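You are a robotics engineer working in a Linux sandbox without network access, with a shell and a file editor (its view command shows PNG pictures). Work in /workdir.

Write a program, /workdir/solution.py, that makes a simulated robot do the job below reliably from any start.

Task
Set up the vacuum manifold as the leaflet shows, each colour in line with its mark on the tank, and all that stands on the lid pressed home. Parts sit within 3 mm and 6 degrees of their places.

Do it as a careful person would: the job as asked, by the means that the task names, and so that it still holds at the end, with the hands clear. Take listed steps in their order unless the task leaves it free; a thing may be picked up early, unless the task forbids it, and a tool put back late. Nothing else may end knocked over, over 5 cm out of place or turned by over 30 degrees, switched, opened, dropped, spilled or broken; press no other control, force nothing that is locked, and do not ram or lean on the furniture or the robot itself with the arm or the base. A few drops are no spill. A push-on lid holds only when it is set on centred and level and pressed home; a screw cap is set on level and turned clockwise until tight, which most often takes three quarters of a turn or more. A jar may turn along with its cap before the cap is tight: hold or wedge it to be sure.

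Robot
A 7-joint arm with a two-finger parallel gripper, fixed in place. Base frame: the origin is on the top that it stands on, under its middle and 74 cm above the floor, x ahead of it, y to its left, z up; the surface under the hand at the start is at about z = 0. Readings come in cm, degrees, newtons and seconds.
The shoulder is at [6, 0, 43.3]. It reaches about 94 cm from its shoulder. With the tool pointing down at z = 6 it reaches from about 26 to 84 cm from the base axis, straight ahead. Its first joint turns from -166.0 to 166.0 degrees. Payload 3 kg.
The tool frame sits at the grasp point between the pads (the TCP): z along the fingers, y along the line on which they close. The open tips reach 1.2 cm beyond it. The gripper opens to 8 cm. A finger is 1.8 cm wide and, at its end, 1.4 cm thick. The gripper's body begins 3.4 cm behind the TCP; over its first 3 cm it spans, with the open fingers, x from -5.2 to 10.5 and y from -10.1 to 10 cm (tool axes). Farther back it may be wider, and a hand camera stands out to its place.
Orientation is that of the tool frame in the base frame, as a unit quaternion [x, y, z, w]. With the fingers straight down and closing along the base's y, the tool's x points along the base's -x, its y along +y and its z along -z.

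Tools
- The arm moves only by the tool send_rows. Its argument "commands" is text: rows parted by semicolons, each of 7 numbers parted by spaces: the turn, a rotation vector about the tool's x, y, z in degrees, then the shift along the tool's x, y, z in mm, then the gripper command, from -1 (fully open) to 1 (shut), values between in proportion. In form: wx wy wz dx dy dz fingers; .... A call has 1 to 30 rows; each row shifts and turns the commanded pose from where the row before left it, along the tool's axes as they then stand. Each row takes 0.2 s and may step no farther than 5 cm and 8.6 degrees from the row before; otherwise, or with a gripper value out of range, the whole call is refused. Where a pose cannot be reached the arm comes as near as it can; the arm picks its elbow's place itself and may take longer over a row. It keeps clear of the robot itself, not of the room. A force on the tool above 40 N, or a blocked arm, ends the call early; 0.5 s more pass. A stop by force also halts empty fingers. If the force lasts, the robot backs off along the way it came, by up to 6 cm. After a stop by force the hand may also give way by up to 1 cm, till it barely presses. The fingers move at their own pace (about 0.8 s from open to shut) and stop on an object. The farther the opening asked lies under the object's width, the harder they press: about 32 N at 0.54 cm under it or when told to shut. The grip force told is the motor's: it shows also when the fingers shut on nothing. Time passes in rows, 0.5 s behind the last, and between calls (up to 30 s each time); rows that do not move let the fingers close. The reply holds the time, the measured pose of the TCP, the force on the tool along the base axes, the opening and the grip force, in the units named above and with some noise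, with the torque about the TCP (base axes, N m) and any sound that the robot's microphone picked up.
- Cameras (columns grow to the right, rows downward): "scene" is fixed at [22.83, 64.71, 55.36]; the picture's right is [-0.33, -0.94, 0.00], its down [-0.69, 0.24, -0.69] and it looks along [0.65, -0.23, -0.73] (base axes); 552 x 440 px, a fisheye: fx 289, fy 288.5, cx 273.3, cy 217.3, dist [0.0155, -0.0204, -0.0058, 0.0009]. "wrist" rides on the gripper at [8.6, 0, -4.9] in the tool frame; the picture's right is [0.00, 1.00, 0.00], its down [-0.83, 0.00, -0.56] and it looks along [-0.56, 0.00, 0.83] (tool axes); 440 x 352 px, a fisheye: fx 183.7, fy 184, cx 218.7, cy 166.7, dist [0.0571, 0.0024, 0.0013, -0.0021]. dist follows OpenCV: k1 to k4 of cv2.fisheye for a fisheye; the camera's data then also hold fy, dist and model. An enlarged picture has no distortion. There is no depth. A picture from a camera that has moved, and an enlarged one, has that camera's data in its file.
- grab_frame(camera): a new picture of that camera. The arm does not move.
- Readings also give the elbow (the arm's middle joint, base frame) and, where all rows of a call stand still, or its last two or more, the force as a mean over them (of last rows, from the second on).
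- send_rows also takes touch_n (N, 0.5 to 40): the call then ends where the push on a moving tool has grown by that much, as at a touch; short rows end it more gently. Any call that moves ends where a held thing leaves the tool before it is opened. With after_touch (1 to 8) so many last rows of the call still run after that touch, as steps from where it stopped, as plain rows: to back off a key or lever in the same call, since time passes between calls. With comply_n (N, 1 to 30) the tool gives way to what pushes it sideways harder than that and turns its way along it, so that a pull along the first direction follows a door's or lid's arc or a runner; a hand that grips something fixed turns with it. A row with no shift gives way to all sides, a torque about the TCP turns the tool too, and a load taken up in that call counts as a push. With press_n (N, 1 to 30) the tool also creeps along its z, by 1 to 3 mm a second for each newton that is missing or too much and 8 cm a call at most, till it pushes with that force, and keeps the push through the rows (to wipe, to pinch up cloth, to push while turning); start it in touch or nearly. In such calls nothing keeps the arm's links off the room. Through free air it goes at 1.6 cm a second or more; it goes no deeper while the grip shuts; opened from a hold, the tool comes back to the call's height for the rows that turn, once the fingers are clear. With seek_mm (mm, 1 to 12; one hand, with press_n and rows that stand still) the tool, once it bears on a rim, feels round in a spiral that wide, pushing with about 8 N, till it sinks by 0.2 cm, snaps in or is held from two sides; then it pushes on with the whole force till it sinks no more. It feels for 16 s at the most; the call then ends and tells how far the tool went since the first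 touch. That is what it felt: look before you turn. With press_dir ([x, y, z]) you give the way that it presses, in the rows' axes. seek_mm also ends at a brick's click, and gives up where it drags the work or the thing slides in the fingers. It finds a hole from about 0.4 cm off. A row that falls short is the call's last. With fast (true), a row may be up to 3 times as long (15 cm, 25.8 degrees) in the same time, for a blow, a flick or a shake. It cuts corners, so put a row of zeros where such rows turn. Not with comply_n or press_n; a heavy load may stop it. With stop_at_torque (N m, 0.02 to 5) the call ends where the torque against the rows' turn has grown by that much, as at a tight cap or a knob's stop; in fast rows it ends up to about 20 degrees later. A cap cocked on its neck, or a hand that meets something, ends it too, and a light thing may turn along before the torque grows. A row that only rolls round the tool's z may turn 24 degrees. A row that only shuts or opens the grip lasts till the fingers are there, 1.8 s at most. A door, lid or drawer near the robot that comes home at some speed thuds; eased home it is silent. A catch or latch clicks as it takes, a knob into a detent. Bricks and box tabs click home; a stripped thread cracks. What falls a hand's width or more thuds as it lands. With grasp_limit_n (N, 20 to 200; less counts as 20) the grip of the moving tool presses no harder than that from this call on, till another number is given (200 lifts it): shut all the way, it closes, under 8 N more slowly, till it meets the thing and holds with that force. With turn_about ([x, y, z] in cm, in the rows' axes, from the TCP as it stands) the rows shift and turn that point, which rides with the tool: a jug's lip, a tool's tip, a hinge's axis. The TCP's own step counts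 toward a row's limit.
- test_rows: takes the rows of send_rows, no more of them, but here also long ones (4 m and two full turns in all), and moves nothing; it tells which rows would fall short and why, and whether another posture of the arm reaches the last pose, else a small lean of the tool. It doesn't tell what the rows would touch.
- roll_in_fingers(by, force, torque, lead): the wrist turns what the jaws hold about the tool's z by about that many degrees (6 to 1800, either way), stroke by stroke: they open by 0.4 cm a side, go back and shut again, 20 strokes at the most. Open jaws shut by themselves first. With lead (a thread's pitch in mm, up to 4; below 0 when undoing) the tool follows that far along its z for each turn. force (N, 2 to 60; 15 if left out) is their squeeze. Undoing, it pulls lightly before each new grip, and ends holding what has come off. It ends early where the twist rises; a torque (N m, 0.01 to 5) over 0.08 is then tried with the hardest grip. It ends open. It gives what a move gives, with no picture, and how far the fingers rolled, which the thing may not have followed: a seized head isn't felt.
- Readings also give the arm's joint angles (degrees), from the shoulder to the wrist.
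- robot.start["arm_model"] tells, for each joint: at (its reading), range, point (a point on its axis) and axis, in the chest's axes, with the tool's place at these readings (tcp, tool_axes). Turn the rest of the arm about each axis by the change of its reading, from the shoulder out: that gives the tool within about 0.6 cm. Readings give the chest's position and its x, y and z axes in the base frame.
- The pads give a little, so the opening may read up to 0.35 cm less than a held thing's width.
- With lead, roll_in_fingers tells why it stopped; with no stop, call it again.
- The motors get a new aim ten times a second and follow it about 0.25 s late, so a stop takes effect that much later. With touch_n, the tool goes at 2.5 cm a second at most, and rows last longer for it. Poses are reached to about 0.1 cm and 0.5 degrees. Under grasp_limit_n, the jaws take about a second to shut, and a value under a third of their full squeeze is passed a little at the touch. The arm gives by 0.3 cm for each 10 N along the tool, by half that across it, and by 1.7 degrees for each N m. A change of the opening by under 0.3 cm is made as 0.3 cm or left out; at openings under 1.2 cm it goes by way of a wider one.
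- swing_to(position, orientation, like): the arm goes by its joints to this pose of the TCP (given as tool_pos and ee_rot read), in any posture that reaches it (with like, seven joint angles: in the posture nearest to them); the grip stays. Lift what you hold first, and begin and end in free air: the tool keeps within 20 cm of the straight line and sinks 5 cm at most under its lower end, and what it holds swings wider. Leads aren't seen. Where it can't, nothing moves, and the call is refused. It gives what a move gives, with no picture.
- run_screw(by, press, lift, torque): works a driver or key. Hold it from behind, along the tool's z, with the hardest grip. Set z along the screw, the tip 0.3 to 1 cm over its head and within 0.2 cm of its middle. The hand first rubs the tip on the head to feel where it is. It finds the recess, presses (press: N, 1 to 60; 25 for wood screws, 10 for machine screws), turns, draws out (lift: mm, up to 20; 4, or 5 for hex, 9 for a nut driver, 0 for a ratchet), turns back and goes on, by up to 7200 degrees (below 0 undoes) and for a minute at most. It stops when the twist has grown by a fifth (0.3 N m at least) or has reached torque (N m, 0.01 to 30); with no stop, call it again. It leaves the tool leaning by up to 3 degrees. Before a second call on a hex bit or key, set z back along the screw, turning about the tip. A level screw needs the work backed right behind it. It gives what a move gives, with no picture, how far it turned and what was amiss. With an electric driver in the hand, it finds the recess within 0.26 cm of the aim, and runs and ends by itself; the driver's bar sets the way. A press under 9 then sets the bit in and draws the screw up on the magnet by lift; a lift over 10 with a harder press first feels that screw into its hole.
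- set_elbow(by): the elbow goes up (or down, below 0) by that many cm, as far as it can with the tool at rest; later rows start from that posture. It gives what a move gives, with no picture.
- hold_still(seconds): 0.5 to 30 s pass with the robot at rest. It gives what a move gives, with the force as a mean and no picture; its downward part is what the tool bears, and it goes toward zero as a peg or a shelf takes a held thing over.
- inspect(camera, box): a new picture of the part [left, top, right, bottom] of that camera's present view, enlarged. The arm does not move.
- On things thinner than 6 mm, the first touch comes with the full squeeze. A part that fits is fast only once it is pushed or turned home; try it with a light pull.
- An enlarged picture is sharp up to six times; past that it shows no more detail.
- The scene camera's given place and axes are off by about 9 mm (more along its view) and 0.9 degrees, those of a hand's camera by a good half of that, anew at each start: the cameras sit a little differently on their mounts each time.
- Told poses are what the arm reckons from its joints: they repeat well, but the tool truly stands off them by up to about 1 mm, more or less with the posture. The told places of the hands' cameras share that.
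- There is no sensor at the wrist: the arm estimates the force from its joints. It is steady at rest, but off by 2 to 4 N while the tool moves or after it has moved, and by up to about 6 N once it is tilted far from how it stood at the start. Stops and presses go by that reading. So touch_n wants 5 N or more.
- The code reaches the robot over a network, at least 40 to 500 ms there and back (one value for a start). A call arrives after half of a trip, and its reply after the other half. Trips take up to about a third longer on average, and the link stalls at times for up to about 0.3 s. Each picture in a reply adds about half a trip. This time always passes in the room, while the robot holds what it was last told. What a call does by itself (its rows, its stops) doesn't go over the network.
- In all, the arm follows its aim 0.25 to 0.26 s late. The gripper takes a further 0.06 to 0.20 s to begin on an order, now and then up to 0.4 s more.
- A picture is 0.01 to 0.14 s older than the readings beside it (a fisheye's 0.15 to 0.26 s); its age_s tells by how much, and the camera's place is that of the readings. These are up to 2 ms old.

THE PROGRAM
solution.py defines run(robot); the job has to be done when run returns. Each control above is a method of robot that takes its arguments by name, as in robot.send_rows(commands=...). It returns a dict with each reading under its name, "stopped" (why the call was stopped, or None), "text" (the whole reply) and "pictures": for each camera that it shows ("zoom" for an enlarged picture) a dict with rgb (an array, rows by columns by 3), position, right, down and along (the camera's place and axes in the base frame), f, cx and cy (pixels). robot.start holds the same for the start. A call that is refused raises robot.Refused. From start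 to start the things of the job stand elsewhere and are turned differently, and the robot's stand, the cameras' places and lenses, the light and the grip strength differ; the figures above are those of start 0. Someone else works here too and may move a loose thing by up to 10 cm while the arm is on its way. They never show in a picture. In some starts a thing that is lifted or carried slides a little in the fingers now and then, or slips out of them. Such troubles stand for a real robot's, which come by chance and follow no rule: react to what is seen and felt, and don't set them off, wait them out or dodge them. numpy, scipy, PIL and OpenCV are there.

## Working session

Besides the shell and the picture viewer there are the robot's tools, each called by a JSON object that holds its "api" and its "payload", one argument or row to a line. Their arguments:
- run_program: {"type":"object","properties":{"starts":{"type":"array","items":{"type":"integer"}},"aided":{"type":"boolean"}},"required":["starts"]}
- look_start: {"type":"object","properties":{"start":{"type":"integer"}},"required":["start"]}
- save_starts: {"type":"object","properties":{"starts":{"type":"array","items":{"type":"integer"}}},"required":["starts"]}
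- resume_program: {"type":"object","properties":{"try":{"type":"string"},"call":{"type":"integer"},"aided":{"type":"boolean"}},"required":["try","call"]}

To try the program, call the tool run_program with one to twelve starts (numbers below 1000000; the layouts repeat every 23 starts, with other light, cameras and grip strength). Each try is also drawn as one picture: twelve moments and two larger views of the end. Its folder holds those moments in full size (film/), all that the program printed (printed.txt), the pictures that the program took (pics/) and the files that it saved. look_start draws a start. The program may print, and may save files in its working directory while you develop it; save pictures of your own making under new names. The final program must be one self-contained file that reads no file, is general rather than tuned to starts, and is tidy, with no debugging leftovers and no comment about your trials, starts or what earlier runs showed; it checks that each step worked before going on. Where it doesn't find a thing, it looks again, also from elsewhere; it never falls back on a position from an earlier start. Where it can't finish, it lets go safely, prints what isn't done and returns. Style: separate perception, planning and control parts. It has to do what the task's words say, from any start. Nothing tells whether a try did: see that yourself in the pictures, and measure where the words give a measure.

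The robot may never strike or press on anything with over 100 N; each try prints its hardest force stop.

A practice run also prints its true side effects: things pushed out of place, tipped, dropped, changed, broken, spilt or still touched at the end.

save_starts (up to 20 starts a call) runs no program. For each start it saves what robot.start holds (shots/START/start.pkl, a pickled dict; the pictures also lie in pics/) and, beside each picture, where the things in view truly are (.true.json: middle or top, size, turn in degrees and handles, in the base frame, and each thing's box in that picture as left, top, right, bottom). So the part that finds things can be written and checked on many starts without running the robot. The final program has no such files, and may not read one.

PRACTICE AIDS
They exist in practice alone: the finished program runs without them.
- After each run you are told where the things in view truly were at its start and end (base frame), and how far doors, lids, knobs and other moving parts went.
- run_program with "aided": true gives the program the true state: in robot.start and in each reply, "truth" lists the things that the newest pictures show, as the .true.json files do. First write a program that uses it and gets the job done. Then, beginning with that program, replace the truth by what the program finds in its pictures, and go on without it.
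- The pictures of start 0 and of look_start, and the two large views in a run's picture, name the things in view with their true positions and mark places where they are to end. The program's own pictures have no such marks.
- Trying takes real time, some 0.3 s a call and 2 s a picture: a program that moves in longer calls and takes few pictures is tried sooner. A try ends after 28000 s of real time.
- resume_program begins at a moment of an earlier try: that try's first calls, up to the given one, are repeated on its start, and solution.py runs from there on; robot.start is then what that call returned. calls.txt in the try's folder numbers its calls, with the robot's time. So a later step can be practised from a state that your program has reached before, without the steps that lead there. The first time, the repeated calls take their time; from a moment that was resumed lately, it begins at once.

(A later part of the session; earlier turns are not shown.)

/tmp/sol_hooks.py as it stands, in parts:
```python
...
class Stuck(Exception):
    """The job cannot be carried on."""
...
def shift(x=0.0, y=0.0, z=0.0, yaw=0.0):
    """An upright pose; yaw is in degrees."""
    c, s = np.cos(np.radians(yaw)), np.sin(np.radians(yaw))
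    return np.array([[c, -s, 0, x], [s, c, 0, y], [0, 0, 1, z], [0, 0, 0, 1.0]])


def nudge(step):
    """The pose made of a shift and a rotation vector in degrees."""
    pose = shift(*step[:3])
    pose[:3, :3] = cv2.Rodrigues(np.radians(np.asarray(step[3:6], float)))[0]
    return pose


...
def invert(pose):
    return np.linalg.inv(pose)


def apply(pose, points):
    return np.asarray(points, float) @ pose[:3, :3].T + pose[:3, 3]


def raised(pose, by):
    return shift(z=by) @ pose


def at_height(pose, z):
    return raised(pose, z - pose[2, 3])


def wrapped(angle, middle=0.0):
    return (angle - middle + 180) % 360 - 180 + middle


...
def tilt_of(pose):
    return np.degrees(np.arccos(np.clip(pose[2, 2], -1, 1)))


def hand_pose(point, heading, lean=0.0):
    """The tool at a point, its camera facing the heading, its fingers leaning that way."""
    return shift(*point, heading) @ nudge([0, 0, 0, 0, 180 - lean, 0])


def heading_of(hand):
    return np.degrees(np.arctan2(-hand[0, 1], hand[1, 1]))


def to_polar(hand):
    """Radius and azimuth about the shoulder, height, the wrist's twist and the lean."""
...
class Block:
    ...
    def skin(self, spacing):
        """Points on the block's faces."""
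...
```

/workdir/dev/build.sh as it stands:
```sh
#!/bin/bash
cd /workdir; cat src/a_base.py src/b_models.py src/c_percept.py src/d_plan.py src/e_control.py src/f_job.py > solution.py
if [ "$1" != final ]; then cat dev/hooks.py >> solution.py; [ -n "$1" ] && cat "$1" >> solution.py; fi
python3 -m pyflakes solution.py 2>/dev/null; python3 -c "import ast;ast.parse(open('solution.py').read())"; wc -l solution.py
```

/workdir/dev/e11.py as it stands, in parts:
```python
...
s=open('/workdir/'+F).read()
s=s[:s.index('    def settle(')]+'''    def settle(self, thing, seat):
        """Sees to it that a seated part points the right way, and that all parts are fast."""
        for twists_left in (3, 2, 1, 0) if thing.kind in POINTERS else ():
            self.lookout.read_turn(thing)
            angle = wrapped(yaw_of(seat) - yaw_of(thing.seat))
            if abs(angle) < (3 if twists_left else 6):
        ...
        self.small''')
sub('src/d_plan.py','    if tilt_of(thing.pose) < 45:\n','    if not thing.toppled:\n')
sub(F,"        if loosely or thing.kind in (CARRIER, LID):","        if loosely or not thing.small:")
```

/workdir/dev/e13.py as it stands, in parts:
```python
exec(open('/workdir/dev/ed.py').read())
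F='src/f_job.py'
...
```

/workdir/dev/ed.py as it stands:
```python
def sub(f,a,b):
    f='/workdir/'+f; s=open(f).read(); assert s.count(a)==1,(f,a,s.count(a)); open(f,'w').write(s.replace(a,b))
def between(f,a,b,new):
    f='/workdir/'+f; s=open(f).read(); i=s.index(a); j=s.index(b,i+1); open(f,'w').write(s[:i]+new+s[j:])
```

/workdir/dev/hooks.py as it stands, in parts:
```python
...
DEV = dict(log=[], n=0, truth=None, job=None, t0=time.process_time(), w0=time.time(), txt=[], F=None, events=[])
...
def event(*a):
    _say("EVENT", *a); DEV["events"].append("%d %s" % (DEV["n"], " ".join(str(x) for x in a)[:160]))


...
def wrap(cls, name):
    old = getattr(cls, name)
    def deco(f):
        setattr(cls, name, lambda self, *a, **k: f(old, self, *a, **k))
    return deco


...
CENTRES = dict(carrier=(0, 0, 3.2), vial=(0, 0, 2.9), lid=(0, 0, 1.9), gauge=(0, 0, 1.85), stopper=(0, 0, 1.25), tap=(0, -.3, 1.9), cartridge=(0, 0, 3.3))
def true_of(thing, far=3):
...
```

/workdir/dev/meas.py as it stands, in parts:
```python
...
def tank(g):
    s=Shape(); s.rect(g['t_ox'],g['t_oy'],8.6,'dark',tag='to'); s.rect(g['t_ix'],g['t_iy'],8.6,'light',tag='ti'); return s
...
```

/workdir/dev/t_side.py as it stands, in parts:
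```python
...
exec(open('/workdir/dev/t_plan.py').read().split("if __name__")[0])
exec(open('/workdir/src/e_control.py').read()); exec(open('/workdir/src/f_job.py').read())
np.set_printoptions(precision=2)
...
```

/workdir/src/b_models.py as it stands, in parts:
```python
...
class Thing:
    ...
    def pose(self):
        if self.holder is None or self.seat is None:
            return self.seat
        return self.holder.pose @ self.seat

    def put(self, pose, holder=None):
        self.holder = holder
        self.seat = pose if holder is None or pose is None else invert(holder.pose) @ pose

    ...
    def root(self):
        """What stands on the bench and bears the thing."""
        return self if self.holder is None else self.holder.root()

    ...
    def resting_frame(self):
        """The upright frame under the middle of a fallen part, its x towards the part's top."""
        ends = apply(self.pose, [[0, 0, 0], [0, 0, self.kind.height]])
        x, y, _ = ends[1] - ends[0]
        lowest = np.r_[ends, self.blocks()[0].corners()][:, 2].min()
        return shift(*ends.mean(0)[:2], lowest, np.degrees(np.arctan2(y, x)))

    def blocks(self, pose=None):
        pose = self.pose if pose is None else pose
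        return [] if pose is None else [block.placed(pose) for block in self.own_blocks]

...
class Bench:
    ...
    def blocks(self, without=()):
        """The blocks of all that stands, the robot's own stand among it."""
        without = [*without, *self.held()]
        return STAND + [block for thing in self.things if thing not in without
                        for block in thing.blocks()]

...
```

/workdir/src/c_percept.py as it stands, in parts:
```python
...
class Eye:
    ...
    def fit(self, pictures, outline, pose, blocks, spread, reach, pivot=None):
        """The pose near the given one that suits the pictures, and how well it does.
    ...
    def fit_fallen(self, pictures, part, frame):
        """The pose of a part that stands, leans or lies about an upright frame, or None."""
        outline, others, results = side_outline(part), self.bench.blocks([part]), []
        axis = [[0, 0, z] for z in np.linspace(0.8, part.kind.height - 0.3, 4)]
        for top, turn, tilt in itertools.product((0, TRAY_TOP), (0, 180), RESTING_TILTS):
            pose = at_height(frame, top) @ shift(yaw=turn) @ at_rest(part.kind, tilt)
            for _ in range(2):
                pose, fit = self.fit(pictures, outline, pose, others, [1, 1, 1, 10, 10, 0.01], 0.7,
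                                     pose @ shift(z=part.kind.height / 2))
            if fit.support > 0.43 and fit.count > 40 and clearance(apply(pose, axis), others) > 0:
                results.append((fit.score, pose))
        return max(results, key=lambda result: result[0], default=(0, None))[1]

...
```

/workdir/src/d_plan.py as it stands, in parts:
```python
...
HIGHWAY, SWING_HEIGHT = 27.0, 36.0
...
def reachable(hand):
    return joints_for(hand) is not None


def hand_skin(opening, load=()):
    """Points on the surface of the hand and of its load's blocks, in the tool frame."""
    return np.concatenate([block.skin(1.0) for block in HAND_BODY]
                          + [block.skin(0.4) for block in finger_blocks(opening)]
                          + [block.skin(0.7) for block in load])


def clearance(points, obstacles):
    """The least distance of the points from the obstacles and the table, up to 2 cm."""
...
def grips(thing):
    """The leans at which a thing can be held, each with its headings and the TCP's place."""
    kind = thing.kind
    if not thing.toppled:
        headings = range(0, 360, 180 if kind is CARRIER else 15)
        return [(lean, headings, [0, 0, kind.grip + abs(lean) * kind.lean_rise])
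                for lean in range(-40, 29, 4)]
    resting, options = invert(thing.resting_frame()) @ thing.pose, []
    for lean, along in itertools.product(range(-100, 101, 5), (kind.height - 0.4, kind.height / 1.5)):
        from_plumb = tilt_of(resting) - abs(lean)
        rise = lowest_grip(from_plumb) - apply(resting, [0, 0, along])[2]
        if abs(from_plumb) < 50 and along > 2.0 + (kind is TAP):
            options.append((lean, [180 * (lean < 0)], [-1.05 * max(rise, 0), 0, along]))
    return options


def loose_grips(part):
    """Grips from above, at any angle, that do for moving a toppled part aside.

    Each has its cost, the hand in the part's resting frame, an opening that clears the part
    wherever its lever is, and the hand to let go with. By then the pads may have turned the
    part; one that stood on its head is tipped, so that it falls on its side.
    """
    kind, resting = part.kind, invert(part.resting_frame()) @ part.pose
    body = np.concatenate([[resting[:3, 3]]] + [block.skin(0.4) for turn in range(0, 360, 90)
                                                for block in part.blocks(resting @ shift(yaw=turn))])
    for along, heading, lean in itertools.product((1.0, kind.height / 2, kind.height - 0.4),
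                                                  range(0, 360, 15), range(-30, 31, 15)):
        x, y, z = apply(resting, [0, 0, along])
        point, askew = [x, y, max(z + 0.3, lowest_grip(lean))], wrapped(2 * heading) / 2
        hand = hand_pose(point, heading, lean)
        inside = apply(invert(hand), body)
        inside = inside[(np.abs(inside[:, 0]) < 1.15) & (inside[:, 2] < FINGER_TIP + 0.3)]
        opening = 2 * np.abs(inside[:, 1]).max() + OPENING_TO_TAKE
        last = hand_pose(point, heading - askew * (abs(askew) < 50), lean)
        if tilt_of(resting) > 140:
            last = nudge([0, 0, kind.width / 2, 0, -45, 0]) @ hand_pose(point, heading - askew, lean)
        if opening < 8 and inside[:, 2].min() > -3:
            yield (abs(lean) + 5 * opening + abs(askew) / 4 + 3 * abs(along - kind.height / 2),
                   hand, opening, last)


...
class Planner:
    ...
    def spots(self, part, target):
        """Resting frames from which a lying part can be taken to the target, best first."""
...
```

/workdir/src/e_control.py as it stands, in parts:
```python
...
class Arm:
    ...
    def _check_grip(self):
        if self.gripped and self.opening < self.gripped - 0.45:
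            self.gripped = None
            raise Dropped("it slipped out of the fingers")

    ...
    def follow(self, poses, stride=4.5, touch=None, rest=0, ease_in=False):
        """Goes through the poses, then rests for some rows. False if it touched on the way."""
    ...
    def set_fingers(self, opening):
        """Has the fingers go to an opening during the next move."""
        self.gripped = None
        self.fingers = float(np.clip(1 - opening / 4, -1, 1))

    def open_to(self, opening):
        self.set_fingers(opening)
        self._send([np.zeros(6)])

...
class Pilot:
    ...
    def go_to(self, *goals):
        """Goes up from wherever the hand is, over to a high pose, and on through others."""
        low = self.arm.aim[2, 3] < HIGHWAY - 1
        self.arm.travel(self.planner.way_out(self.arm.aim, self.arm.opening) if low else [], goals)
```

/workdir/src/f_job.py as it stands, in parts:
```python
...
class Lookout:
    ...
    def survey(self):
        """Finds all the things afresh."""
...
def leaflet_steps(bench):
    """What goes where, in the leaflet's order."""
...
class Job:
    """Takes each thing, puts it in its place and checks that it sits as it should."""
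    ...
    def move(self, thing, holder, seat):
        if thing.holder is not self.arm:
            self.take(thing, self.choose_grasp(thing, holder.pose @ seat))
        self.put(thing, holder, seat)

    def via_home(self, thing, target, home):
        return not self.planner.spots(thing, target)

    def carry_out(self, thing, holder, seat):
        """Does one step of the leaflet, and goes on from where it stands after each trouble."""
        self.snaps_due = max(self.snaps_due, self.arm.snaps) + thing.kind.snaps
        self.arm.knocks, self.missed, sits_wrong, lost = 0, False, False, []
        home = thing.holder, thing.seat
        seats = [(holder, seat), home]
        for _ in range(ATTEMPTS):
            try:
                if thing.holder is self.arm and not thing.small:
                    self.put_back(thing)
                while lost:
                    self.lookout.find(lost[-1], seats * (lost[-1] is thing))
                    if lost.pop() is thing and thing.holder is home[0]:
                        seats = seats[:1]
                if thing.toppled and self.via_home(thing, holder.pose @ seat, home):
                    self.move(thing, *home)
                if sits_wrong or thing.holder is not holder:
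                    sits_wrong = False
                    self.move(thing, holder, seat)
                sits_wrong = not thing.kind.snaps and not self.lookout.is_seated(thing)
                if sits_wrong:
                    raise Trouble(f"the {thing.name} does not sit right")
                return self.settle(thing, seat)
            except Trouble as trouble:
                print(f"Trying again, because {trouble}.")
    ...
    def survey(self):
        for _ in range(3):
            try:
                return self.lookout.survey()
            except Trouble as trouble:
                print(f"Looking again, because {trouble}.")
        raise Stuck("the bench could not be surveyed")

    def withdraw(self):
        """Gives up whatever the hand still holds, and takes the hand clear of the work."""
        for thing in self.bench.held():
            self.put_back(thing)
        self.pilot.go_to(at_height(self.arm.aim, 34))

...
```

```bash
cd /workdir; cat /tmp/c0.txt /tmp/c1.txt | grep -v " ok$" | cut -c1-200; ls runs | tail -8; for d in runs/034*; do echo == $d; grep -v "slid\|sought\|twist\|TRUE" $d/events.txt | cut -c1-170 | head -60; done
```

```text
165
8 032_start18 107 confirm blue vial WRONG tilt 10/0 err [-0.07  0.12 -1.67]
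18 /032_start9 91 confirm yellow vial MISS 0
32 034_start18 325 confirm stopper FALSE? tilt 89 [ 45.86 -19.16   2.68]
36 034_start18 538 confirm yellow tap WRONG tilt 173/179 err [-0.17 -0.21 -0.76]
108 /034_start4 276 confirm stopper MISS 0
134 /034_start4 886 confirm blue cartridge FALSE? tilt 91 [50.87 33.29  2.18]
165
17 /032_start9 84 confirm yellow vial MISS 0
19 /032_start9 103 confirm yellow vial WRONG tilt 11/0 err [-0.19  0.18 -1.36]
29 034_start18 178 confirm blue vial FALSE? tilt 91 [ 69.97 -37.95   2.02]
33 034_start18 354 confirm stopper FALSE? tilt 89 [ 63.   -51.22   0.81]
65 /034_start2 667 confirm green tap WRONG tilt 69/111 err [ 0.82 -0.04 -0.2 ]
139 /034_start9 189 confirm stopper MISS 180
161 /034_start9 998 confirm green tap WRONG tilt 170/180 err [-0.03 -0.23 -0.94]
032_start9
033_start1
034_start13
034_start18
034_start2
034_start21
034_start4
034_start9
== runs/034_start13
29 stopped in row 5: the held thing left the tool [34.5, 10.1, 9.5, 133.6, -3.3, 31.9, -0.8]
29 Trying again, because it slipped out of the fingers.
38 Trying again, because the carrier is not where it was.
44 not right carrier [42 66] SWING [11.7, 7.5, 16.0, 136.2, -3.4, 36.7, -104.8] [27.5, 7.2, 0.4, 136.2, 0.0, 36.6, -107.3] [ 0.   -0.02 -0.04] None
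60 GAVE UP carrier the carrier is nowhere to be seen [([48.0, 36.2, 4.1], 22, -153.0)]
== runs/034_start18
49 heard: thud [-44.5, 40.1, 7.7, 98.7, -7.3, 41.7, 3.8]
51 SLIP yellow vial at [ 59.43 -40.14  17.2 ]
51 Trying again, because it slipped out of the fingers.
58 not right yellow vial  0.84 n 409 [ 0.03  0.03  0.06 -0.    0.    0.02]
115   FOUND yellow vial [ 59.54 -39.86   2.9 ] went [0.42 0.96] tilt 0 calls 57 err (array([-0.04, -0.04,  0.  ]), 0)
135 RECOVERED yellow vial
146 SLIP blue vial at [ 62.94 -36.09  14.59]
146 Trying again, because it slipped out of the fingers.
153 not right blue vial  0.20 n 26 [ 0.21 -0.2   0.06  0.78 -0.05 -0.  ]
198   FOUND blue vial [ 64.3 -34.8   2.9] went [2.22 2.43] tilt 2 calls 45 err (array([-0.7, -0.2,  1.8]), 0)
203 Trying again, because the hand touched something on its way to the blue vial.
207 Trying again, because the hand touched something on its way to the blue vial.
212 Trying again, because the hand touched something on its way to the blue vial.
216 Trying again, because the hand touched something on its way to the blue vial.
220 Trying again, because the hand touched something on its way to the blue vial.
224 Trying again, because the hand touched something on its way to the blue vial.
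228 Trying again, because the hand touched something on its way to the blue vial.
228 GAVE UP blue vial the blue vial could not be put in its place [([63.6, -35.0, 4.7], 0, 143.0)]
309 heard: thud [-28.5, 1.5, -1.4, 150.8, 0.6, 27.7, -29.4]
311 SLIP stopper at [ 44.8  -19.83  22.81]
311 Trying again, because it slipped out of the fingers.
315 not right stopper  0.90 n 523 [ 0.   -0.02  0.08  0.    0.   -0.12]
325   FOUND stopper [ 46.34 -20.31   2.44] went [3.06 1.14] tilt 90 calls 10 err None
325   RELAY stopper phi 75 lean 0 op 3.3 to [ 62.39 -51.65]
328 Trying again, because the hand touched something on its way to the stopper.
328   RELAY stopper phi 75 lean 0 op 3.3 to [ 62.39 -51.65]
354   FOUND stopper [ 62.09 -52.06   0.65] went [ 0.35 -1.45] tilt 89 calls 15 err None
361   PUT toppled stopper into lid lean 60
373 RECOVERED stopper
384 heard: thud [-31.6, 29.7, -1.9, 109.2, 1.8, 41.1, 47.4]
386 SLIP red tap at [ 59.09 -32.27  21.45]
386 Trying again, because it slipped out of the fingers.
392 not right red tap  0.80 n 491 [-0.01 -0.01  0.07 -0.    0.    0.21]
405   FOUND red tap [ 58.1  -29.01   2.44] went [-0.8   5.35] tilt 90 calls 13 err (array([-0.1 ,  0.01,  0.06]), 90)
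405   RELAY red tap phi 0 lean -15 op 3.9 to [ 62.33 -50.83]
430   FOUND red tap [ 63.37 -51.93   0.63] went [ 0.05 -0.03] tilt 90 calls 14 err (array([-0.07,  0.03,  0.07]), 90)
437   PUT toppled red tap into vial tray lean 60
509 RECOVERED red tap
518 heard: thud [-40.0, 27.8, 7.5, 120.0, -6.8, 32.5, 9.5]
520 SLIP yellow tap at [ 55.91 -28.53  17.74]
520 Trying again, because it slipped out of the fingers.
526 not right yellow tap  0.00 n 0 [0. 0. 0. 0. 0. 0.]
538   FOUND yellow tap [ 58.83 -23.63   1.36] went [3.37 7.32] tilt 1 calls 12 err (array([-0.13,  0.03,  0.54]), 179)
567 Trying again, because the yellow tap did not go in.
591 Trying again, because the yellow tap did not go in.
615 Trying again, because the yellow tap did not go in.
639 Trying again, because the yellow tap did not go in.
663 Trying again, because the yellow tap did not go in.
687 Trying again, because the yellow tap did not go in.
711 Trying again, because the yellow tap did not go in.
711 GAVE UP yellow tap the yellow tap could not be put in its place [([43.6, -41.0, 15.4], 176, -103.0)]
729 heard: thud [-22.7, 30.8, -7.3, 111.3, 6.3, 38.1, 3.0]
731 SLIP green tap at [ 61.16 -32.55  19.54]
731 Trying again, because it slipped out of the fingers.
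737 not right green tap  0.91 n 182 [ 0.02  0.01  0.04 -0.    0.    0.15]
756   FOUND green tap [ 64.45 -31.88   3.13] went [ 4.21 -1.28] tilt 111 calls 19 err (array([-0.35,  0.08, -0.33]), 111)
756   RELAY green tap phi -90 lean 0 op 4.8 to [ 63. -52.]
762 Trying again, because the hand touched something on its way to the green tap.
762   RELAY green tap phi -90 lean 0 op 4.8 to [ 63. -52.]
767 Trying again, because the hand touched something on its way to the green tap.
== runs/034_start2
46 heard: thud [-0.3, 44.3, -0.7, 84.6, 0.2, 51.1, -10.7]
48 SLIP yellow vial at [77.73  0.13 20.78]
48 Trying again, because it slipped out of the fingers.
59 Trying again, because the hand touched something on its way to the yellow vial.
63 Trying again, because the hand touched something on its way to the yellow vial.
67 Trying again, because the hand touched something on its way to the yellow vial.
71 Trying again, because the hand touched something on its way to the yellow vial.
75 Trying again, because the hand touched something on its way to the yellow vial.
79 Trying again, because the hand touched something on its way to the yellow vial.
83 Trying again, because the hand touched something on its way to the yellow vial.
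83 GAVE UP yellow vial the yellow vial could not be put in its place [([77.6, 0.9, 4.7], 0, -170.0)]
145 heard: thud [6.9, 5.8, -9.4, 157.5, 2.5, 16.8, -33.6]
147 SLIP stopper at [42.53 -1.59 17.83]
147 Trying again, because it slipped out of the fingers.
153 not right stopper  0.91 n 411 [ 0.02  0.01  0.04  0.    0.   -0.19]
165   FOUND stopper [40.25 -0.52  2.43] went [-4.78  1.74] tilt 90 calls 12 err (array([-0.05,  0.02,  0.07]), 90)
165   RELAY stopper phi 90 lean -15 op 3.1 to [ 78.3 -12. ]
190   FOUND stopper [ 78.43 -11.25   0.64] went [1.37 0.85] tilt 89 calls 13 err (array([-0.03,  0.05, -0.04]), 90)
197   PUT toppled stopper into lid lean 85
208 RECOVERED stopper
240 SLIP red tap at [69.51 -3.29 16.73]
240 Trying again, because it slipped out of the fingers.
246 not right red tap  0.72 n 573 [ 0.04  0.02  0.07  0.   -0.    0.03]
265   FOUND red tap [72.85 -9.42  0.65] went [ 3.08 -5.57] tilt 90 calls 19 err (array([-0.05,  0.02,  0.05]), 90)
265   RELAY red tap phi -90 lean 0 op 4.6 to [ 79. -12.]
271 Trying again, because the red tap is not where it was.
289   FOUND red tap [72.79 -9.38  0.63] went [-0.06  0.05] tilt 90 calls 18 err (array([0.01, 0.08, 0.07]), 90)
289   RELAY red tap phi -90 lean 0 op 4.6 to [ 79. -12.]
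295 Trying again, because the red tap is not where it was.
309   FOUND red tap [72.79 -9.32  0.65] went [-0.    0.05] tilt 91 calls 14 err (array([0.01, 0.02, 0.05]), 90)
309   RELAY red tap phi -90 lean 0 op 4.6 to [ 79. -12.]
315 Trying again, because the red tap is not where it was.
333   FOUND red tap [72.74 -9.31  0.65] went [-0.05  0.02] tilt 90 calls 18 err (array([-0.04,  0.01,  0.05]), 90)
333   RELAY red tap phi -90 lean 0 op 4.6 to [ 79. -12.]
339 Trying again, because the red tap is not where it was.
353   FOUND red tap [72.73 -9.31  0.65] went [-0.01 -0.  ] tilt 90 calls 14 err (array([-0.03,  0.01,  0.05]), 90)
353   RELAY red tap phi -90 lean 0 op 4.6 to [ 79. -12.]
359 Trying again, because the red tap is not where it was.
373   FOUND red tap [72.69 -9.29  0.63] went [-0.04  0.02] tilt 90 calls 14 err (array([0.01, 0.09, 0.07]), 90)
373   RELAY red tap phi -90 lean 0 op 4.6 to [ 79. -12.]
379 Trying again, because the red tap is not where it was.
399   FOUND red tap [72.64 -9.27  0.65] went [-0.05  0.02] tilt 90 calls 20 err (array([-0.04,  0.07,  0.05]), 90)
399   RELAY red tap phi -90 lean 0 op 4.6 to [ 79. -12.]
405 Trying again, because the red tap is not where it was.
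405 GAVE UP red tap the red tap could not be put in its place [([72.6, -9.2, 0.7], 90, -101.0)]
416 heard: thud [6.3, 27.1, -3.1, 126.7, 3.0, 26.0, -8.3]
418 SLIP yellow tap at [61.84  3.29 15.23]
418 Trying again, because it slipped out of the fingers.
423 not right yellow tap  0.79 n 339 [-0.01 -0.02  0.06  0.   -0.   -0.21]
458   FOUND yellow tap [61.84  6.67  1.45] went [0.85 3.53] tilt 116 calls 35 err (array([-0.24,  0.03,  0.15]), 115)
458   RELAY yellow tap phi 0 lean 0 op 3.9 to [51.    1.22]
489   FOUND yellow tap [51.25  0.29  0.79] went [-0.08  0.3 ] tilt 94 calls 21 err (array([-0.35,  0.01,  0.31]), 95)
494   PUT toppled yellow tap into lid lean 50
536 RECOVERED yellow tap
545 heard: thud [-15.5, 22.2, 10.2, 138.9, -10.8, 19.4, -4.9]
547 SLIP green tap at [56.88 -3.69 14.3 ]
547 Trying again, because it slipped out of the fingers.
564   FOUND green tap [52.88 -1.02  1.32] went [-1.5   1.61] tilt 111 calls 17 err (array([ 0.12, -0.28, -0.32]), 111)
564   RELAY green tap phi -90 lean 0 op 4.8 to [ 79. -16.]
587   FOUND green tap [ 79.11 -15.72   1.31] went [1.89 0.01] tilt 111 calls 14 err (array([ 0.09, -0.28, -0.31]), 111)
== runs/034_start21
99 heard: thud [45.6, 2.4, 17.9, 148.8, -1.5, 28.9, -3.1]
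101 SLIP stopper at [23.7  40.   23.22]
101 Trying again, because it slipped out of the fingers.
106 not right stopper  0.84 n 399 [ 0.02  0.07  0.02  0.    0.   -0.09]
116   FOUND stopper [20.77 39.78  2.43] went [-4.77  0.23] tilt 90 calls 10 err (array([0.03, 0.02, 0.07]), 90)
116   RELAY stopper phi 90 lean 0 op 3.1 to [31.35 47.39]
119 Trying again, because the hand touched something on its way to the stopper.
119   RELAY stopper phi 90 lean 0 op 3.1 to [31.35 47.39]
125 Trying again, because the stopper is not where it was.
130 not right stopper  0.82 n 389 [-0.    0.01 -0.01  0.    0.    0.01]
142   FOUND stopper [19.92 39.73  2.44] went [-0.85 -0.05] tilt 90 calls 12 err (array([ 0.08,  0.07, -0.04]), 90)
142   RELAY stopper phi 90 lean 0 op 3.1 to [31.35 47.39]
145 Trying again, because the hand touched something on its way to the stopper.
145   RELAY stopper phi 90 lean 0 op 3.1 to [31.35 47.39]
146 heard: thud [66.6, -5.3, 5.1, 152.7, 0.5, 32.4, -26.5]
147 heard: thud [69.5, 26.9, 1.1, 148.6, -3.7, 4.7, -23.1]
151 Trying again, because the stopper is not where it was.
156 not right stopper  0.87 n 410 [ 0.   -0.01  0.02  0.    0.    0.02]
256 GAVE UP stopper the stopper has fallen and is nowhere to be seen [([15.4, 114.6, -73.3], 90, -170.0)]
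285 heard: thud [50.9, 39.7, 1.5, 88.5, -1.3, 51.5, 34.0]
287 SLIP red tap at [48.85 57.76 23.45]
287 Trying again, because it slipped out of the fingers.
294 not right red tap  0.00 n 0 [-0.18  0.16  0.15 -0.1  -0.11  0.  ]
309   FOUND red tap [46.81 61.74  3.14] went [-2.55  5.62] tilt 112 calls 15 err (array([-0.21, -0.24, -0.34]), 111)
309   RELAY red tap phi 15 lean -15 op 4.0 to [35. 44.]
332   FOUND red tap [35.26 44.    1.33] went [-0.16 -0.62] tilt 111 calls 11 err (array([-0.06, -0.3 , -0.33]), 111)
332   RELAY red tap phi 0 lean 0 op 3.9 to [35. 44.]
355   FOUND red tap [35.22 44.18  1.33] went [0.02 0.  ] tilt 111 calls 11 err (array([-0.02, -0.28, -0.33]), 111)
355   RELAY red tap phi 0 lean 0 op 3.9 to [35. 44.]
378   FOUND red tap [35.02 44.23  1.32] went [-0.08 -0.11] tilt 111 calls 11 err (array([-0.02, -0.23, -0.32]), 111)
378   RELAY red tap phi 0 lean 0 op 3.9 to [35. 44.]
401   FOUND red tap [35.09 44.25  1.33] went [ 0.   -0.06] tilt 112 calls 11 err (array([-0.09, -0.25, -0.33]), 111)
401 GAVE UP red tap there is no free way to the red tap [([35.0, 44.0, 1.0], 111, -120.0)]
413 heard: thud [52.6, 29.4, -0.6, 112.0, 0.4, 38.6, 32.9]
415 SLIP yellow tap at [43.81 49.89 20.18]
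415 Trying again, because it slipped out of the fingers.
435   FOUND yellow tap [42.75 54.02  2.94] went [-1.3   5.02] tilt 106 calls 20 err (array([-0.25, -0.12, -0.14]), 111)
435   RELAY yellow tap phi 90 lean 0 op 4.8 to [63. 52.]
446 heard: thud [28.1, 28.0, 19.6, 106.3, -12.5, 47.7, -80.7]
446 stopped in row 17: the held thing left the tool [28.1, 28.0, 19.6, 106.3, -12.5, 47.7, -80.7]
446 Trying again, because it slipped out of the fingers.
451 not right yellow tap  0.77 n 437 [ 0.04 -0.07 -0.05  0.    0.    0.05]
464   FOUND yellow tap [56.8  56.51  1.43] went [ 7.82 11.53] tilt 115 calls 13 err (array([ 0.3 ,  0.19, -0.33]), 115)
464   RELAY yellow tap phi 15 lean 0 op 4.1 to [63. 52.]
490   FOUND yellow tap [62.84 51.98  1.31] went [ 0.53 -0.05] tilt 111 calls 13 err (array([ 0.36,  0.12, -0.31]), 111)
490   RELAY yellow tap phi 0 lean 0 op 3.9 to [63. 52.]
515   FOUND yellow tap [62.72 51.93  1.31] went [-0.01 -0.05] tilt 111 calls 14 err (array([ 0.28,  0.17, -0.31]), 111)
515   RELAY yellow tap phi 0 lean 0 op 3.9 to [63. 52.]
540   FOUND yellow tap [62.66 52.02  1.32] went [-0.02  0.04] tilt 112 calls 14 err (array([ 0.34,  0.08, -0.32]), 111)
540   RELAY yellow tap phi 0 lean 0 op 3.9 to [63. 52.]
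565   FOUND yellow tap [62.69 52.02  1.32] went [-0.01 -0.01] tilt 111 calls 14 err (array([ 0.31,  0.08, -0.32]), 111)
565 GAVE UP yellow tap there is no free way to the yellow tap [([63.0, 52.1, 1.0], 111, 1.0)]
574 heard: thud [64.3, 50.0, -11.4, 81.3, 5.6, 43.0, 34.8]
576 SLIP green tap at [51.97 61.76 18.34]
576 Trying again, because it slipped out of the fingers.
582 not right green tap  0.31 n 56 [-0.13 -0.16 -0.5   0.67  0.12  0.  ]
597   FOUND green tap [52.86 65.09  3.14] went [3.68 3.58] tilt 112 calls 15 err (array([-0.26, -0.19, -0.34]), 111)
597   RELAY green tap phi 60 lean -30 op 4.6 to [27. 12.]
622   FOUND green tap [27.18 11.52  1.31] went [-1.57 -0.03] tilt 111 calls 12 err (array([-0.18, -0.12, -0.31]), 111)
622   RELAY green tap phi 0 lean -30 op 3.9 to [23. 16.]
== runs/034_start4
51 heard: thud [46.5, 26.3, -3.2, 125.8, 3.2, 28.1, 21.5]
53 SLIP green vial at [44.91 38.31 16.31]
53 Trying again, because it slipped out of the fingers.
58 not right green vial  0.83 n 521 [-0.01 -0.04  0.05 -0.   -0.    0.03]
103   FOUND green vial [44.3 38.5  2.9] went [-2.22  0.61] tilt 1 calls 45 err (array([ 0., -0.,  0.]), 0)
120 RECOVERED green vial
182 heard: thud [48.5, 15.8, -0.4, 151.5, -0.3, 12.8, -46.9]
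184 SLIP stopper at [31.53 31.47 14.08]
184 Trying again, because it slipped out of the fingers.
190 not right stopper  0.19 n 18 [ 0.34 -0.12  0.22  0.04  0.45  0.  ]
203   FOUND stopper [28.32 30.62  2.46] went [-5.59 -0.5 ] tilt 91 calls 13 err (array([-0.02, -0.02,  0.04]), 90)
203   RELAY stopper phi 60 lean 0 op 3.6 to [39. 40.]
225   FOUND stopper [38.6  39.45  0.68] went [-1.31  0.02] tilt 88 calls 11 err (array([ 0.  , -0.05,  0.02]), 90)
230   PUT toppled stopper into lid lean 70
246 RECOVERED stopper
258 heard: thud [42.4, 10.8, -4.9, 157.2, 4.3, 11.9, -91.5]
260 SLIP stopper at [36.36 23.12 15.38]
260 Trying again, because it slipped out of the fingers.
265 not right stopper  0.80 n 255 [ 0.1   0.07 -0.02 -0.    0.    0.25]
276   FOUND stopper [35.53 23.07  1.25] went [-1.88 -0.03] tilt 0 calls 11 err (array([-0.03, -0.07,  0.05]), 0)
299 RECOVERED stopper
308 heard: thud [51.5, 51.4, -4.3, 70.8, 4.1, 58.2, 27.5]
310 SLIP red tap at [55.41 58.38 21.44]
310 Trying again, because it slipped out of the fingers.
316 not right red tap  0.77 n 636 [ 0.02 -0.03  0.07 -0.    0.   -0.06]
411 GAVE UP red tap the red tap has fallen and is nowhere to be seen [([63.8, 52.4, -73.3], 90, 62.0)]
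421 heard: thud [56.7, 30.9, -2.2, 107.2, 1.8, 41.7, 34.2]
423 SLIP yellow tap at [43.01 53.26 21.45]
423 Trying again, because it slipped out of the fingers.
429 not right yellow tap  0.75 n 361 [-0.06  0.01  0.06 -0.    0.    0.01]
443   FOUND yellow tap [44.85 58.01  0.64] went [1.77 5.55] tilt 90 calls 14 err (array([-0.65, -0.01,  0.06]), 90)
450   PUT toppled yellow tap into vial tray lean 75
520 RECOVERED yellow tap
531 SLIP green tap at [55.8  49.39 15.13]
531 Trying again, because it slipped out of the fingers.
538 not right green tap  0.81 n 371 [ 0.   -0.01  0.06 -0.    0.   -0.12]
553   FOUND green tap [48.28 51.74  2.44] went [-7.78  4.29] tilt 90 calls 15 err (array([ 0.02, -0.04,  0.06]), 90)
553   RELAY green tap phi -90 lean 0 op 4.6 to [39. 36.]
559 Trying again, because the green tap is not where it was.
573   FOUND green tap [48.17 51.78  2.43] went [-0.11  0.05] tilt 90 calls 14 err (array([ 0.03, -0.08,  0.07]), 90)
573   RELAY green tap phi -90 lean 0 op 4.6 to [39. 36.]
579 Trying again, because the green tap is not where it was.
601   FOUND green tap [48.04 51.81  2.44] went [-0.13  0.03] tilt 90 calls 22 err (array([ 0.06, -0.01,  0.06]), 90)
601   RELAY green tap phi -90 lean 0 op 4.6 to [39. 36.]
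607 Trying again, because the green tap is not where it was.
630   FOUND green tap [48.01 51.81  2.45] went [-0.03 -0.01] tilt 91 calls 23 err (array([-0.01, -0.01,  0.05]), 90)
630   RELAY green tap phi -90 lean 0 op 4.6 to [39. 36.]
636 Trying again, because the green tap is not where it was.
650   FOUND green tap [47.92 51.86  2.45] went [-0.09  0.05] tilt 91 calls 14 err (array([-0.02, -0.06,  0.05]), 90)
650   RELAY green tap phi -90 lean 0 op 4.6 to [39. 36.]
656 Trying again, because the green tap is not where it was.
676   FOUND green tap [47.91 51.85  2.45] went [-0.01 -0.  ] tilt 91 calls 20 err (array([-0.01, -0.05,  0.05]), 90)
676   RELAY green tap phi -90 lean 0 op 4.6 to [39. 36.]
682 Trying again, because the green tap is not where it was.
704   FOUND green tap [47.87 51.9   2.43] went [-0.04  0.05] tilt 90 calls 22 err (array([0.03, 0.  , 0.07]), 90)
704   RELAY green tap phi -90 lean 0 op 4.6 to [39. 36.]
710 Trying again, because the green tap is not where it was.
710 GAVE UP green tap the green tap could not be put in its place [([47.8, 51.9, 2.5], 90, -105.0)]
723 SLIP blue tap at [46.2  51.92 14.73]
723 Trying again, because it slipped out of the fingers.
== runs/034_start9
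50 heard: thud [2.1, 21.3, 1.8, 137.2, -1.8, 21.6, 1.5]
52 SLIP green vial at [58.28  4.   15.32]
52 Trying again, because it slipped out of the fingers.
57 not right green vial  0.86 n 383 [-0.03 -0.    0.05 -0.   -0.    0.09]
67   FOUND green vial [61.06  4.39  2.9 ] went [5.51 0.8 ] tilt 0 calls 10 err (array([0.04, 0.01, 0.  ]), 0)
85 RECOVERED green vial
146 heard: thud [4.9, 3.1, 0.5, 157.0, -0.2, 20.1, -19.8]
148 SLIP stopper at [44.82  5.21 19.45]
148 Trying again, because it slipped out of the fingers.
153 not right stopper  0.87 n 374 [ 0.   -0.01  0.03  0.    0.   -0.17]
197   FOUND stopper [42.07  9.81  2.26] went [-3.19  6.12] tilt 2 calls 44 err (array([ 0.03, -0.01,  0.84]), 180)
218 Trying again, because the stopper did not go in.
232 Trying again, because the stopper did not go in.
246 Trying again, because the stopper did not go in.
260 Trying again, because the stopper did not go in.
274 Trying again, because the stopper did not go in.
288 Trying again, because the stopper did not go in.
302 Trying again, because the stopper did not go in.
302 GAVE UP stopper the stopper could not be put in its place [([63.0, -5.1, 14.0], 179, -139.0)]
318 heard: thud [4.9, 7.6, 10.1, 158.4, -18.3, 16.3, -52.7]
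320 SLIP stopper at [43.2  13.1  16.29]
320 Trying again, because it slipped out of the fingers.
326 not right stopper  0.12 n 15 [ 0.36 -0.05  0.03  0.08  0.65  0.  ]
338   FOUND stopper [46.94 16.77  0.58] went [5.04 5.64] tilt 0 calls 12 err None
358 Trying again, because the stopper did not go in.
382 Trying again, because the stopper did not go in.
405 Trying again, because the stopper did not go in.
428 Trying again, because the stopper did not go in.
452 Trying again, because the stopper did not go in.
475 Trying again, because the stopper did not go in.
499 Trying again, because the stopper did not go in.
499 GAVE UP stopper the stopper could not be put in its place [([42.0, 9.1, 3.1], 180, -63.0)]
516 heard: thud [3.7, 32.1, 5.1, 108.5, -4.3, 39.8, 7.3]
518 SLIP red tap at [68.8  10.42 19.71]
518 Trying again, because it slipped out of the fingers.
525 not right red tap  0.80 n 554 [ 0.03  0.02  0.06 -0.    0.    0.12]
546   FOUND red tap [71.81 12.    2.44] went [3.35 2.33] tilt 90 calls 21 err (array([-0.51,  0.3 ,  0.06]), 90)
546   RELAY red tap phi 90 lean 0 op 4.6 to [79.  0.]
554 Trying again, because the red tap is not where it was.
562 not right red tap  0.82 n 565 [ 0.01 -0.02  0.06  0.    0.   -0.09]
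582   FOUND red tap [71.78 11.95  2.44] went [-0.03 -0.05] tilt 90 calls 20 err (array([-0.48,  0.35,  0.06]), 90)
582   RELAY red tap phi 90 lean 0 op 4.6 to [79.  0.]
590 Trying again, because the red tap is not where it was.
598 not right red tap  0.79 n 556 [-0.03  0.02  0.07 -0.    0.    0.02]
618   FOUND red tap [71.8  11.96  2.43] went [0.02 0.01] tilt 90 calls 20 err (array([-0.5 ,  0.34,  0.07]), 90)
618   RELAY red tap phi 90 lean 0 op 4.6 to [79. -0.]
626 Trying again, because the red tap is not where it was.
634 not right red tap  0.81 n 556 [ 0.02 -0.01  0.06 -0.    0.   -0.  ]
656   FOUND red tap [71.78 11.95  2.44] went [-0.02 -0.01] tilt 90 calls 22 err (array([-0.48,  0.35,  0.06]), 90)
656   RELAY red tap phi -90 lean 0 op 4.6 to [79. -0.]
664 Trying again, because the red tap is not where it was.
672 not right red tap  0.79 n 551 [ 0.01  0.02  0.05 -0.    0.    0.07]
692   FOUND red tap [71.84 11.94  2.46] went [ 0.06 -0.01] tilt 91 calls 20 err (array([-0.54,  0.36,  0.04]), 90)
692   RELAY red tap phi 90 lean 0 op 4.6 to [79.  0.]
700 Trying again, because the red tap is not where it was.
708 not right red tap  0.80 n 560 [-0.02 -0.01  0.04 -0.    0.    0.03]
730   FOUND red tap [71.84 11.94  2.44] went [-0.01 -0.01] tilt 90 calls 22 err (array([-0.54,  0.26,  0.06]), 90)
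730   RELAY red tap phi 90 lean 0 op 4.6 to [79.  0.]
738 Trying again, because the red tap is not where it was.
746 not right red tap  0.80 n 560 [ 0.01 -0.    0.06 -0.    0.   -0.05]
```

```bash
cd /workdir; cat > /tmp/e.py <<'EOF'
exec(open('/workdir/dev/ed.py').read())
sub('src/f_job.py','''    def via_home(self, thing, target, home):
        return not self.planner.spots(thing, target)

''','')
sub('src/f_job.py','''        """Does one step of the leaflet, and goes on from where it stands after each trouble."""
''','''        """Does one step of the leaflet, and goes on from where it stands after each trouble.

        A part that has toppled is first stood up in its tray, if the hand has room for that.
        """
''')
sub('src/f_job.py','''        self.arm.knocks, self.missed, sits_wrong, lost = 0, False, False, []
        home = thing.holder, thing.seat
        seats = [(holder, seat), home]
''','''        self.arm.knocks, self.missed = 0, False
        home, sits_wrong, by_tray = (thing.holder, thing.seat), False, False
        seats, lost = [(holder, seat), home], []
''')
sub('src/f_job.py','''                if thing.toppled and self.via_home(thing, holder.pose @ seat, home):
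                    self.move(thing, *home)
''','''                if thing.toppled and thing.holder is None:
                    by_tray = bool(self.planner.spots(thing, home[0].pose @ home[1]))
                if thing.toppled and by_tray:
                    self.move(thing, *home)
''')
sub('src/d_plan.py','''    for lean, along in itertools.product(range(-100, 101, 5), (kind.height - 0.4, kind.height / 1.5)):
''','''    heights = kind.height - 0.4, kind.height / 1.5
    for lean, along in itertools.product(range(-100, 101, 5), heights):
''')
sub('src/d_plan.py','''    body = np.concatenate([[resting[:3, 3]]] + [block.skin(0.4) for turn in range(0, 360, 90)
                                                for block in part.blocks(resting @ shift(yaw=turn))])
''','''    turned = [block for yaw in range(0, 360, 90) for block in part.blocks(resting @ shift(yaw=yaw))]
    body = np.concatenate([[resting[:3, 3]], *(block.skin(0.4) for block in turned)])
''')
sub('src/d_plan.py','''            last = nudge([0, 0, kind.width / 2, 0, -45, 0]) @ hand_pose(point, heading - askew, lean)
''','''            last = nudge([0, 0, kind.width / 2, 0, -45, 0]) @ last
''')
EOF
python3 /tmp/e.py; awk 'length>100{print FILENAME": "FNR}' src/*.py; sed -n 135,175p src/d_plan.py
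```

```text
            heapq.heappush(frontier, (cost + to_go - 1.5 * after[2], cost, after, poses, room))
    return None


def awkwardness(hand, heading, skin, obstacles):
    """The cost of a hand pose: askew, twisted or cramped. It is infinite where it can't be."""
    joints = joints_for(hand)
    room = 0 if joints is None else clearance(apply(hand, skin), obstacles)
    if room < 0.1:
        return np.inf
    folded = max(0.0, joints[3] - 162) + max(0.0, -10 - joints[5])
    return (0.05 * abs(wrapped(2 * heading)) + 0.02 * abs(joints[6]) + 0.05 * abs(joints[4])
            + folded + 60 * max(0.0, 0.7 - room))


def is_slanted(hand):
    """Whether the fingers are nearer to level than to pointing down."""
    return bool(tilt_of(hand) < 135)


def view_from(hand):
    """The pose on the highway from which the camera sees where the hand is to go."""
    return at_height(hand @ shift(z=-8 * is_slanted(hand)), HIGHWAY)


def lowest_grip(lean):
    """The height of the TCP over a level top at which the leaning fingers just clear it."""
    return np.abs(shift(yaw=lean)[0, :2]) @ [FINGER_TIP, 0.9] + 0.2


def grips(thing):
    """The leans at which a thing can be held, each with its headings and the TCP's place."""
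    kind = thing.kind
    if not thing.toppled:
        headings = range(0, 360, 180 if kind is CARRIER else 15)
        return [(lean, headings, [0, 0, kind.grip + abs(lean) * kind.lean_rise])
                for lean in range(-40, 29, 4)]
    resting, options = invert(thing.resting_frame()) @ thing.pose, []
    heights = kind.height - 0.4, kind.height / 1.5
    for lean, along in itertools.product(range(-100, 101, 5), heights):
        from_plumb = tilt_of(resting) - abs(lean)
```

```bash
cd /workdir; cat > /tmp/e.py <<'EOF'
exec(open('/workdir/dev/ed.py').read())
sub('src/d_plan.py','''        last = hand_pose(point, heading - askew * (abs(askew) < 50), lean)
        if tilt_of(resting) > 140:
''','''        last = hand_pose(point, heading - askew * (on_head or abs(askew) < 50), lean)
        if on_head:
''')
sub('src/d_plan.py','''    turned = [block for yaw in range(0, 360, 90)''','''    on_head = bool(tilt_of(resting) > 140)
    turned = [block for yaw in range(0, 360, 90)''')
sub('src/c_percept.py','''            if fit.support > 0.43 and fit.count > 40 and clearance(apply(pose, axis), others) > 0:
                results.append((fit.score, pose))
''','''            if fit.support > 0.43 and fit.count > 40 and clearance(apply(pose, axis), others) > 0:
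                results.append((fit.score, pose))
''')
EOF
python3 /tmp/e.py
cat > dev/x_lie.py <<'EOF'


_rng = np.random.default_rng(int(time.time() * 1000) % 100000)
SLIP = dict(armed=None, mode=None)
KINDS_TO_DROP = ["vial", "stopper", "tap", "tap", "cartridge"]; N_DROPS = 3; CAP = 150

@wrap(Job, "put")
def _(old, self, thing, holder, seat):
    if not SLIP["armed"]: 
        if thing.toppled: event("  PUT toppled", thing.name, "into", holder.name, "lean %.0f" % (180 - tilt_of(thing.seat)))
        return old(self, thing, holder, seat)
    SLIP["armed"] = None; arm = self.arm
    o = (self.origin[0].pose @ self.origin[1])[:3, 3]; t = (holder.pose @ seat)[:3, 3]
    for _ in range(300):
        p = o + np.r_[_rng.normal(size=2) * 2.0, 0] + (t - o) * _rng.uniform(0, .6) * (_rng.random() < .6)
        hand = shift(*(p - arm.aim[:3, 3])[:2]) @ at_height(arm.aim, thing.kind.grip + _rng.uniform(7, 12))
        if abs(apply(invert(self.bench.tank.pose), p)[1]) > 8 and reachable(hand) and clearance(apply(hand, hand_skin(3, thing.blocks(thing.seat))), self.bench.blocks()) > 1: break
    d = np.r_[(t - o)[:2] / np.linalg.norm((t - o)[:2]), 0] @ shift(yaw=_rng.uniform(-70, 70))[:3, :3] * _rng.uniform(.3, 1.5)
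    hand = at_height(hand, max(hand[2, 3], _rng.uniform(12, 24))); first = shift(*-2 * d) @ hand
    self.pilot.go_to(at_height(first, HIGHWAY), first)
    g = arm.gripped; arm.set_fingers(thing.kind.width + 0.6); arm.follow([shift(*2 * d + [0, 0, 1]) @ hand], stride=np.linalg.norm(d) * 1.1, rest=8); arm.follow([raised(arm.aim, 4)], rest=5); arm.open_to(0); arm.gripped = g
    event("SLIP", thing.name, "at", hand[:3, 3]); SLIP["cap"] = DEV["n"] + CAP; arm._check_grip()

@wrap(Pilot, "go_to")
def _(old, self, *goals):
    if SLIP.get("cap") and DEV["n"] > SLIP["cap"]:
        SLIP["cap"] = None; raise Stuck("call cap")
    return old(self, *goals)

@wrap(Planner, "relay")
def _(old, self, part, target):
    g, end = old(self, part, target); hand = invert(part.resting_frame()) @ part.pose @ g.hand
    event("  RELAY", part.name, "phi %.0f lean %.0f op %.1f" % (wrapped(2 * heading_of(hand)) / 2, to_polar(part.pose @ g.hand)[4], g.opening), "to", end[:2, 3])
    return g, end

def where(thing):
    T = DEV["truth"]; T = T["things"] if isinstance(T, dict) else T
    return [(t["centre"], t["tilt"], t["yaw"]) for t in T if thing.name in t["name"]]

@wrap(Lookout, "find_fallen")
def _(old, self, thing):
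    n = DEV["n"]; before = apply(thing.pose, CENTRES[thing.kind.name])
    old(self, thing); t = true_of(thing); c = apply(thing.pose, CENTRES[thing.kind.name])
    event("  FOUND", thing.name, c, "went", (c - before)[:2], "tilt %.0f" % tilt_of(thing.pose), "calls", DEV["n"] - n, "err", t and (np.array(t["centre"]) - c, t["tilt"]))

def _slip_run(self):
    self.lookout.survey()
    steps = leaflet_steps(self.bench); drops = []
    for name in _rng.permutation(KINDS_TO_DROP)[:N_DROPS]:
        c = [s.thing for s in steps if s.thing.kind.name == name and s.thing not in drops]; drops.append(c[_rng.integers(len(c))])
    needed = drops + [s.holder for s in steps if s.thing in drops] + [self.bench.carrier, self.bench.lid]
    for thing, holder, seat in steps:
        if thing not in needed or holder.kind and holder.root() is not self.bench.tank: continue
        SLIP["armed"] = tried = thing in drops
        try:
            self.carry_out(thing, holder, seat); SLIP["cap"] = None
            if tried: event("RECOVERED", thing.name)
        except Exception as e:
            SLIP["cap"] = None
            if not isinstance(e, (Stuck, Trouble)): DEV['events'].append(traceback.format_exc()[-500:])
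            event("GAVE UP", thing.name, e, where(thing)); SLIP["armed"] = None
            self.arm.knocks = 0; self.snaps_due = self.arm.snaps
            try: self.withdraw()
            except (Stuck, Trouble) as e: event("withdraw", e)
            if not thing.small: break
            if thing.holder is None and thing.pose[2, 3] > 4: thing.put(None); self.bench.things.remove(thing)
    self.withdraw()
Job.run = _slip_run
EOF
dev/build.sh dev/x_lie.py; awk 'length>100{print FILENAME": "FNR}' src/*.py
```

```text
2252 solution.py
```

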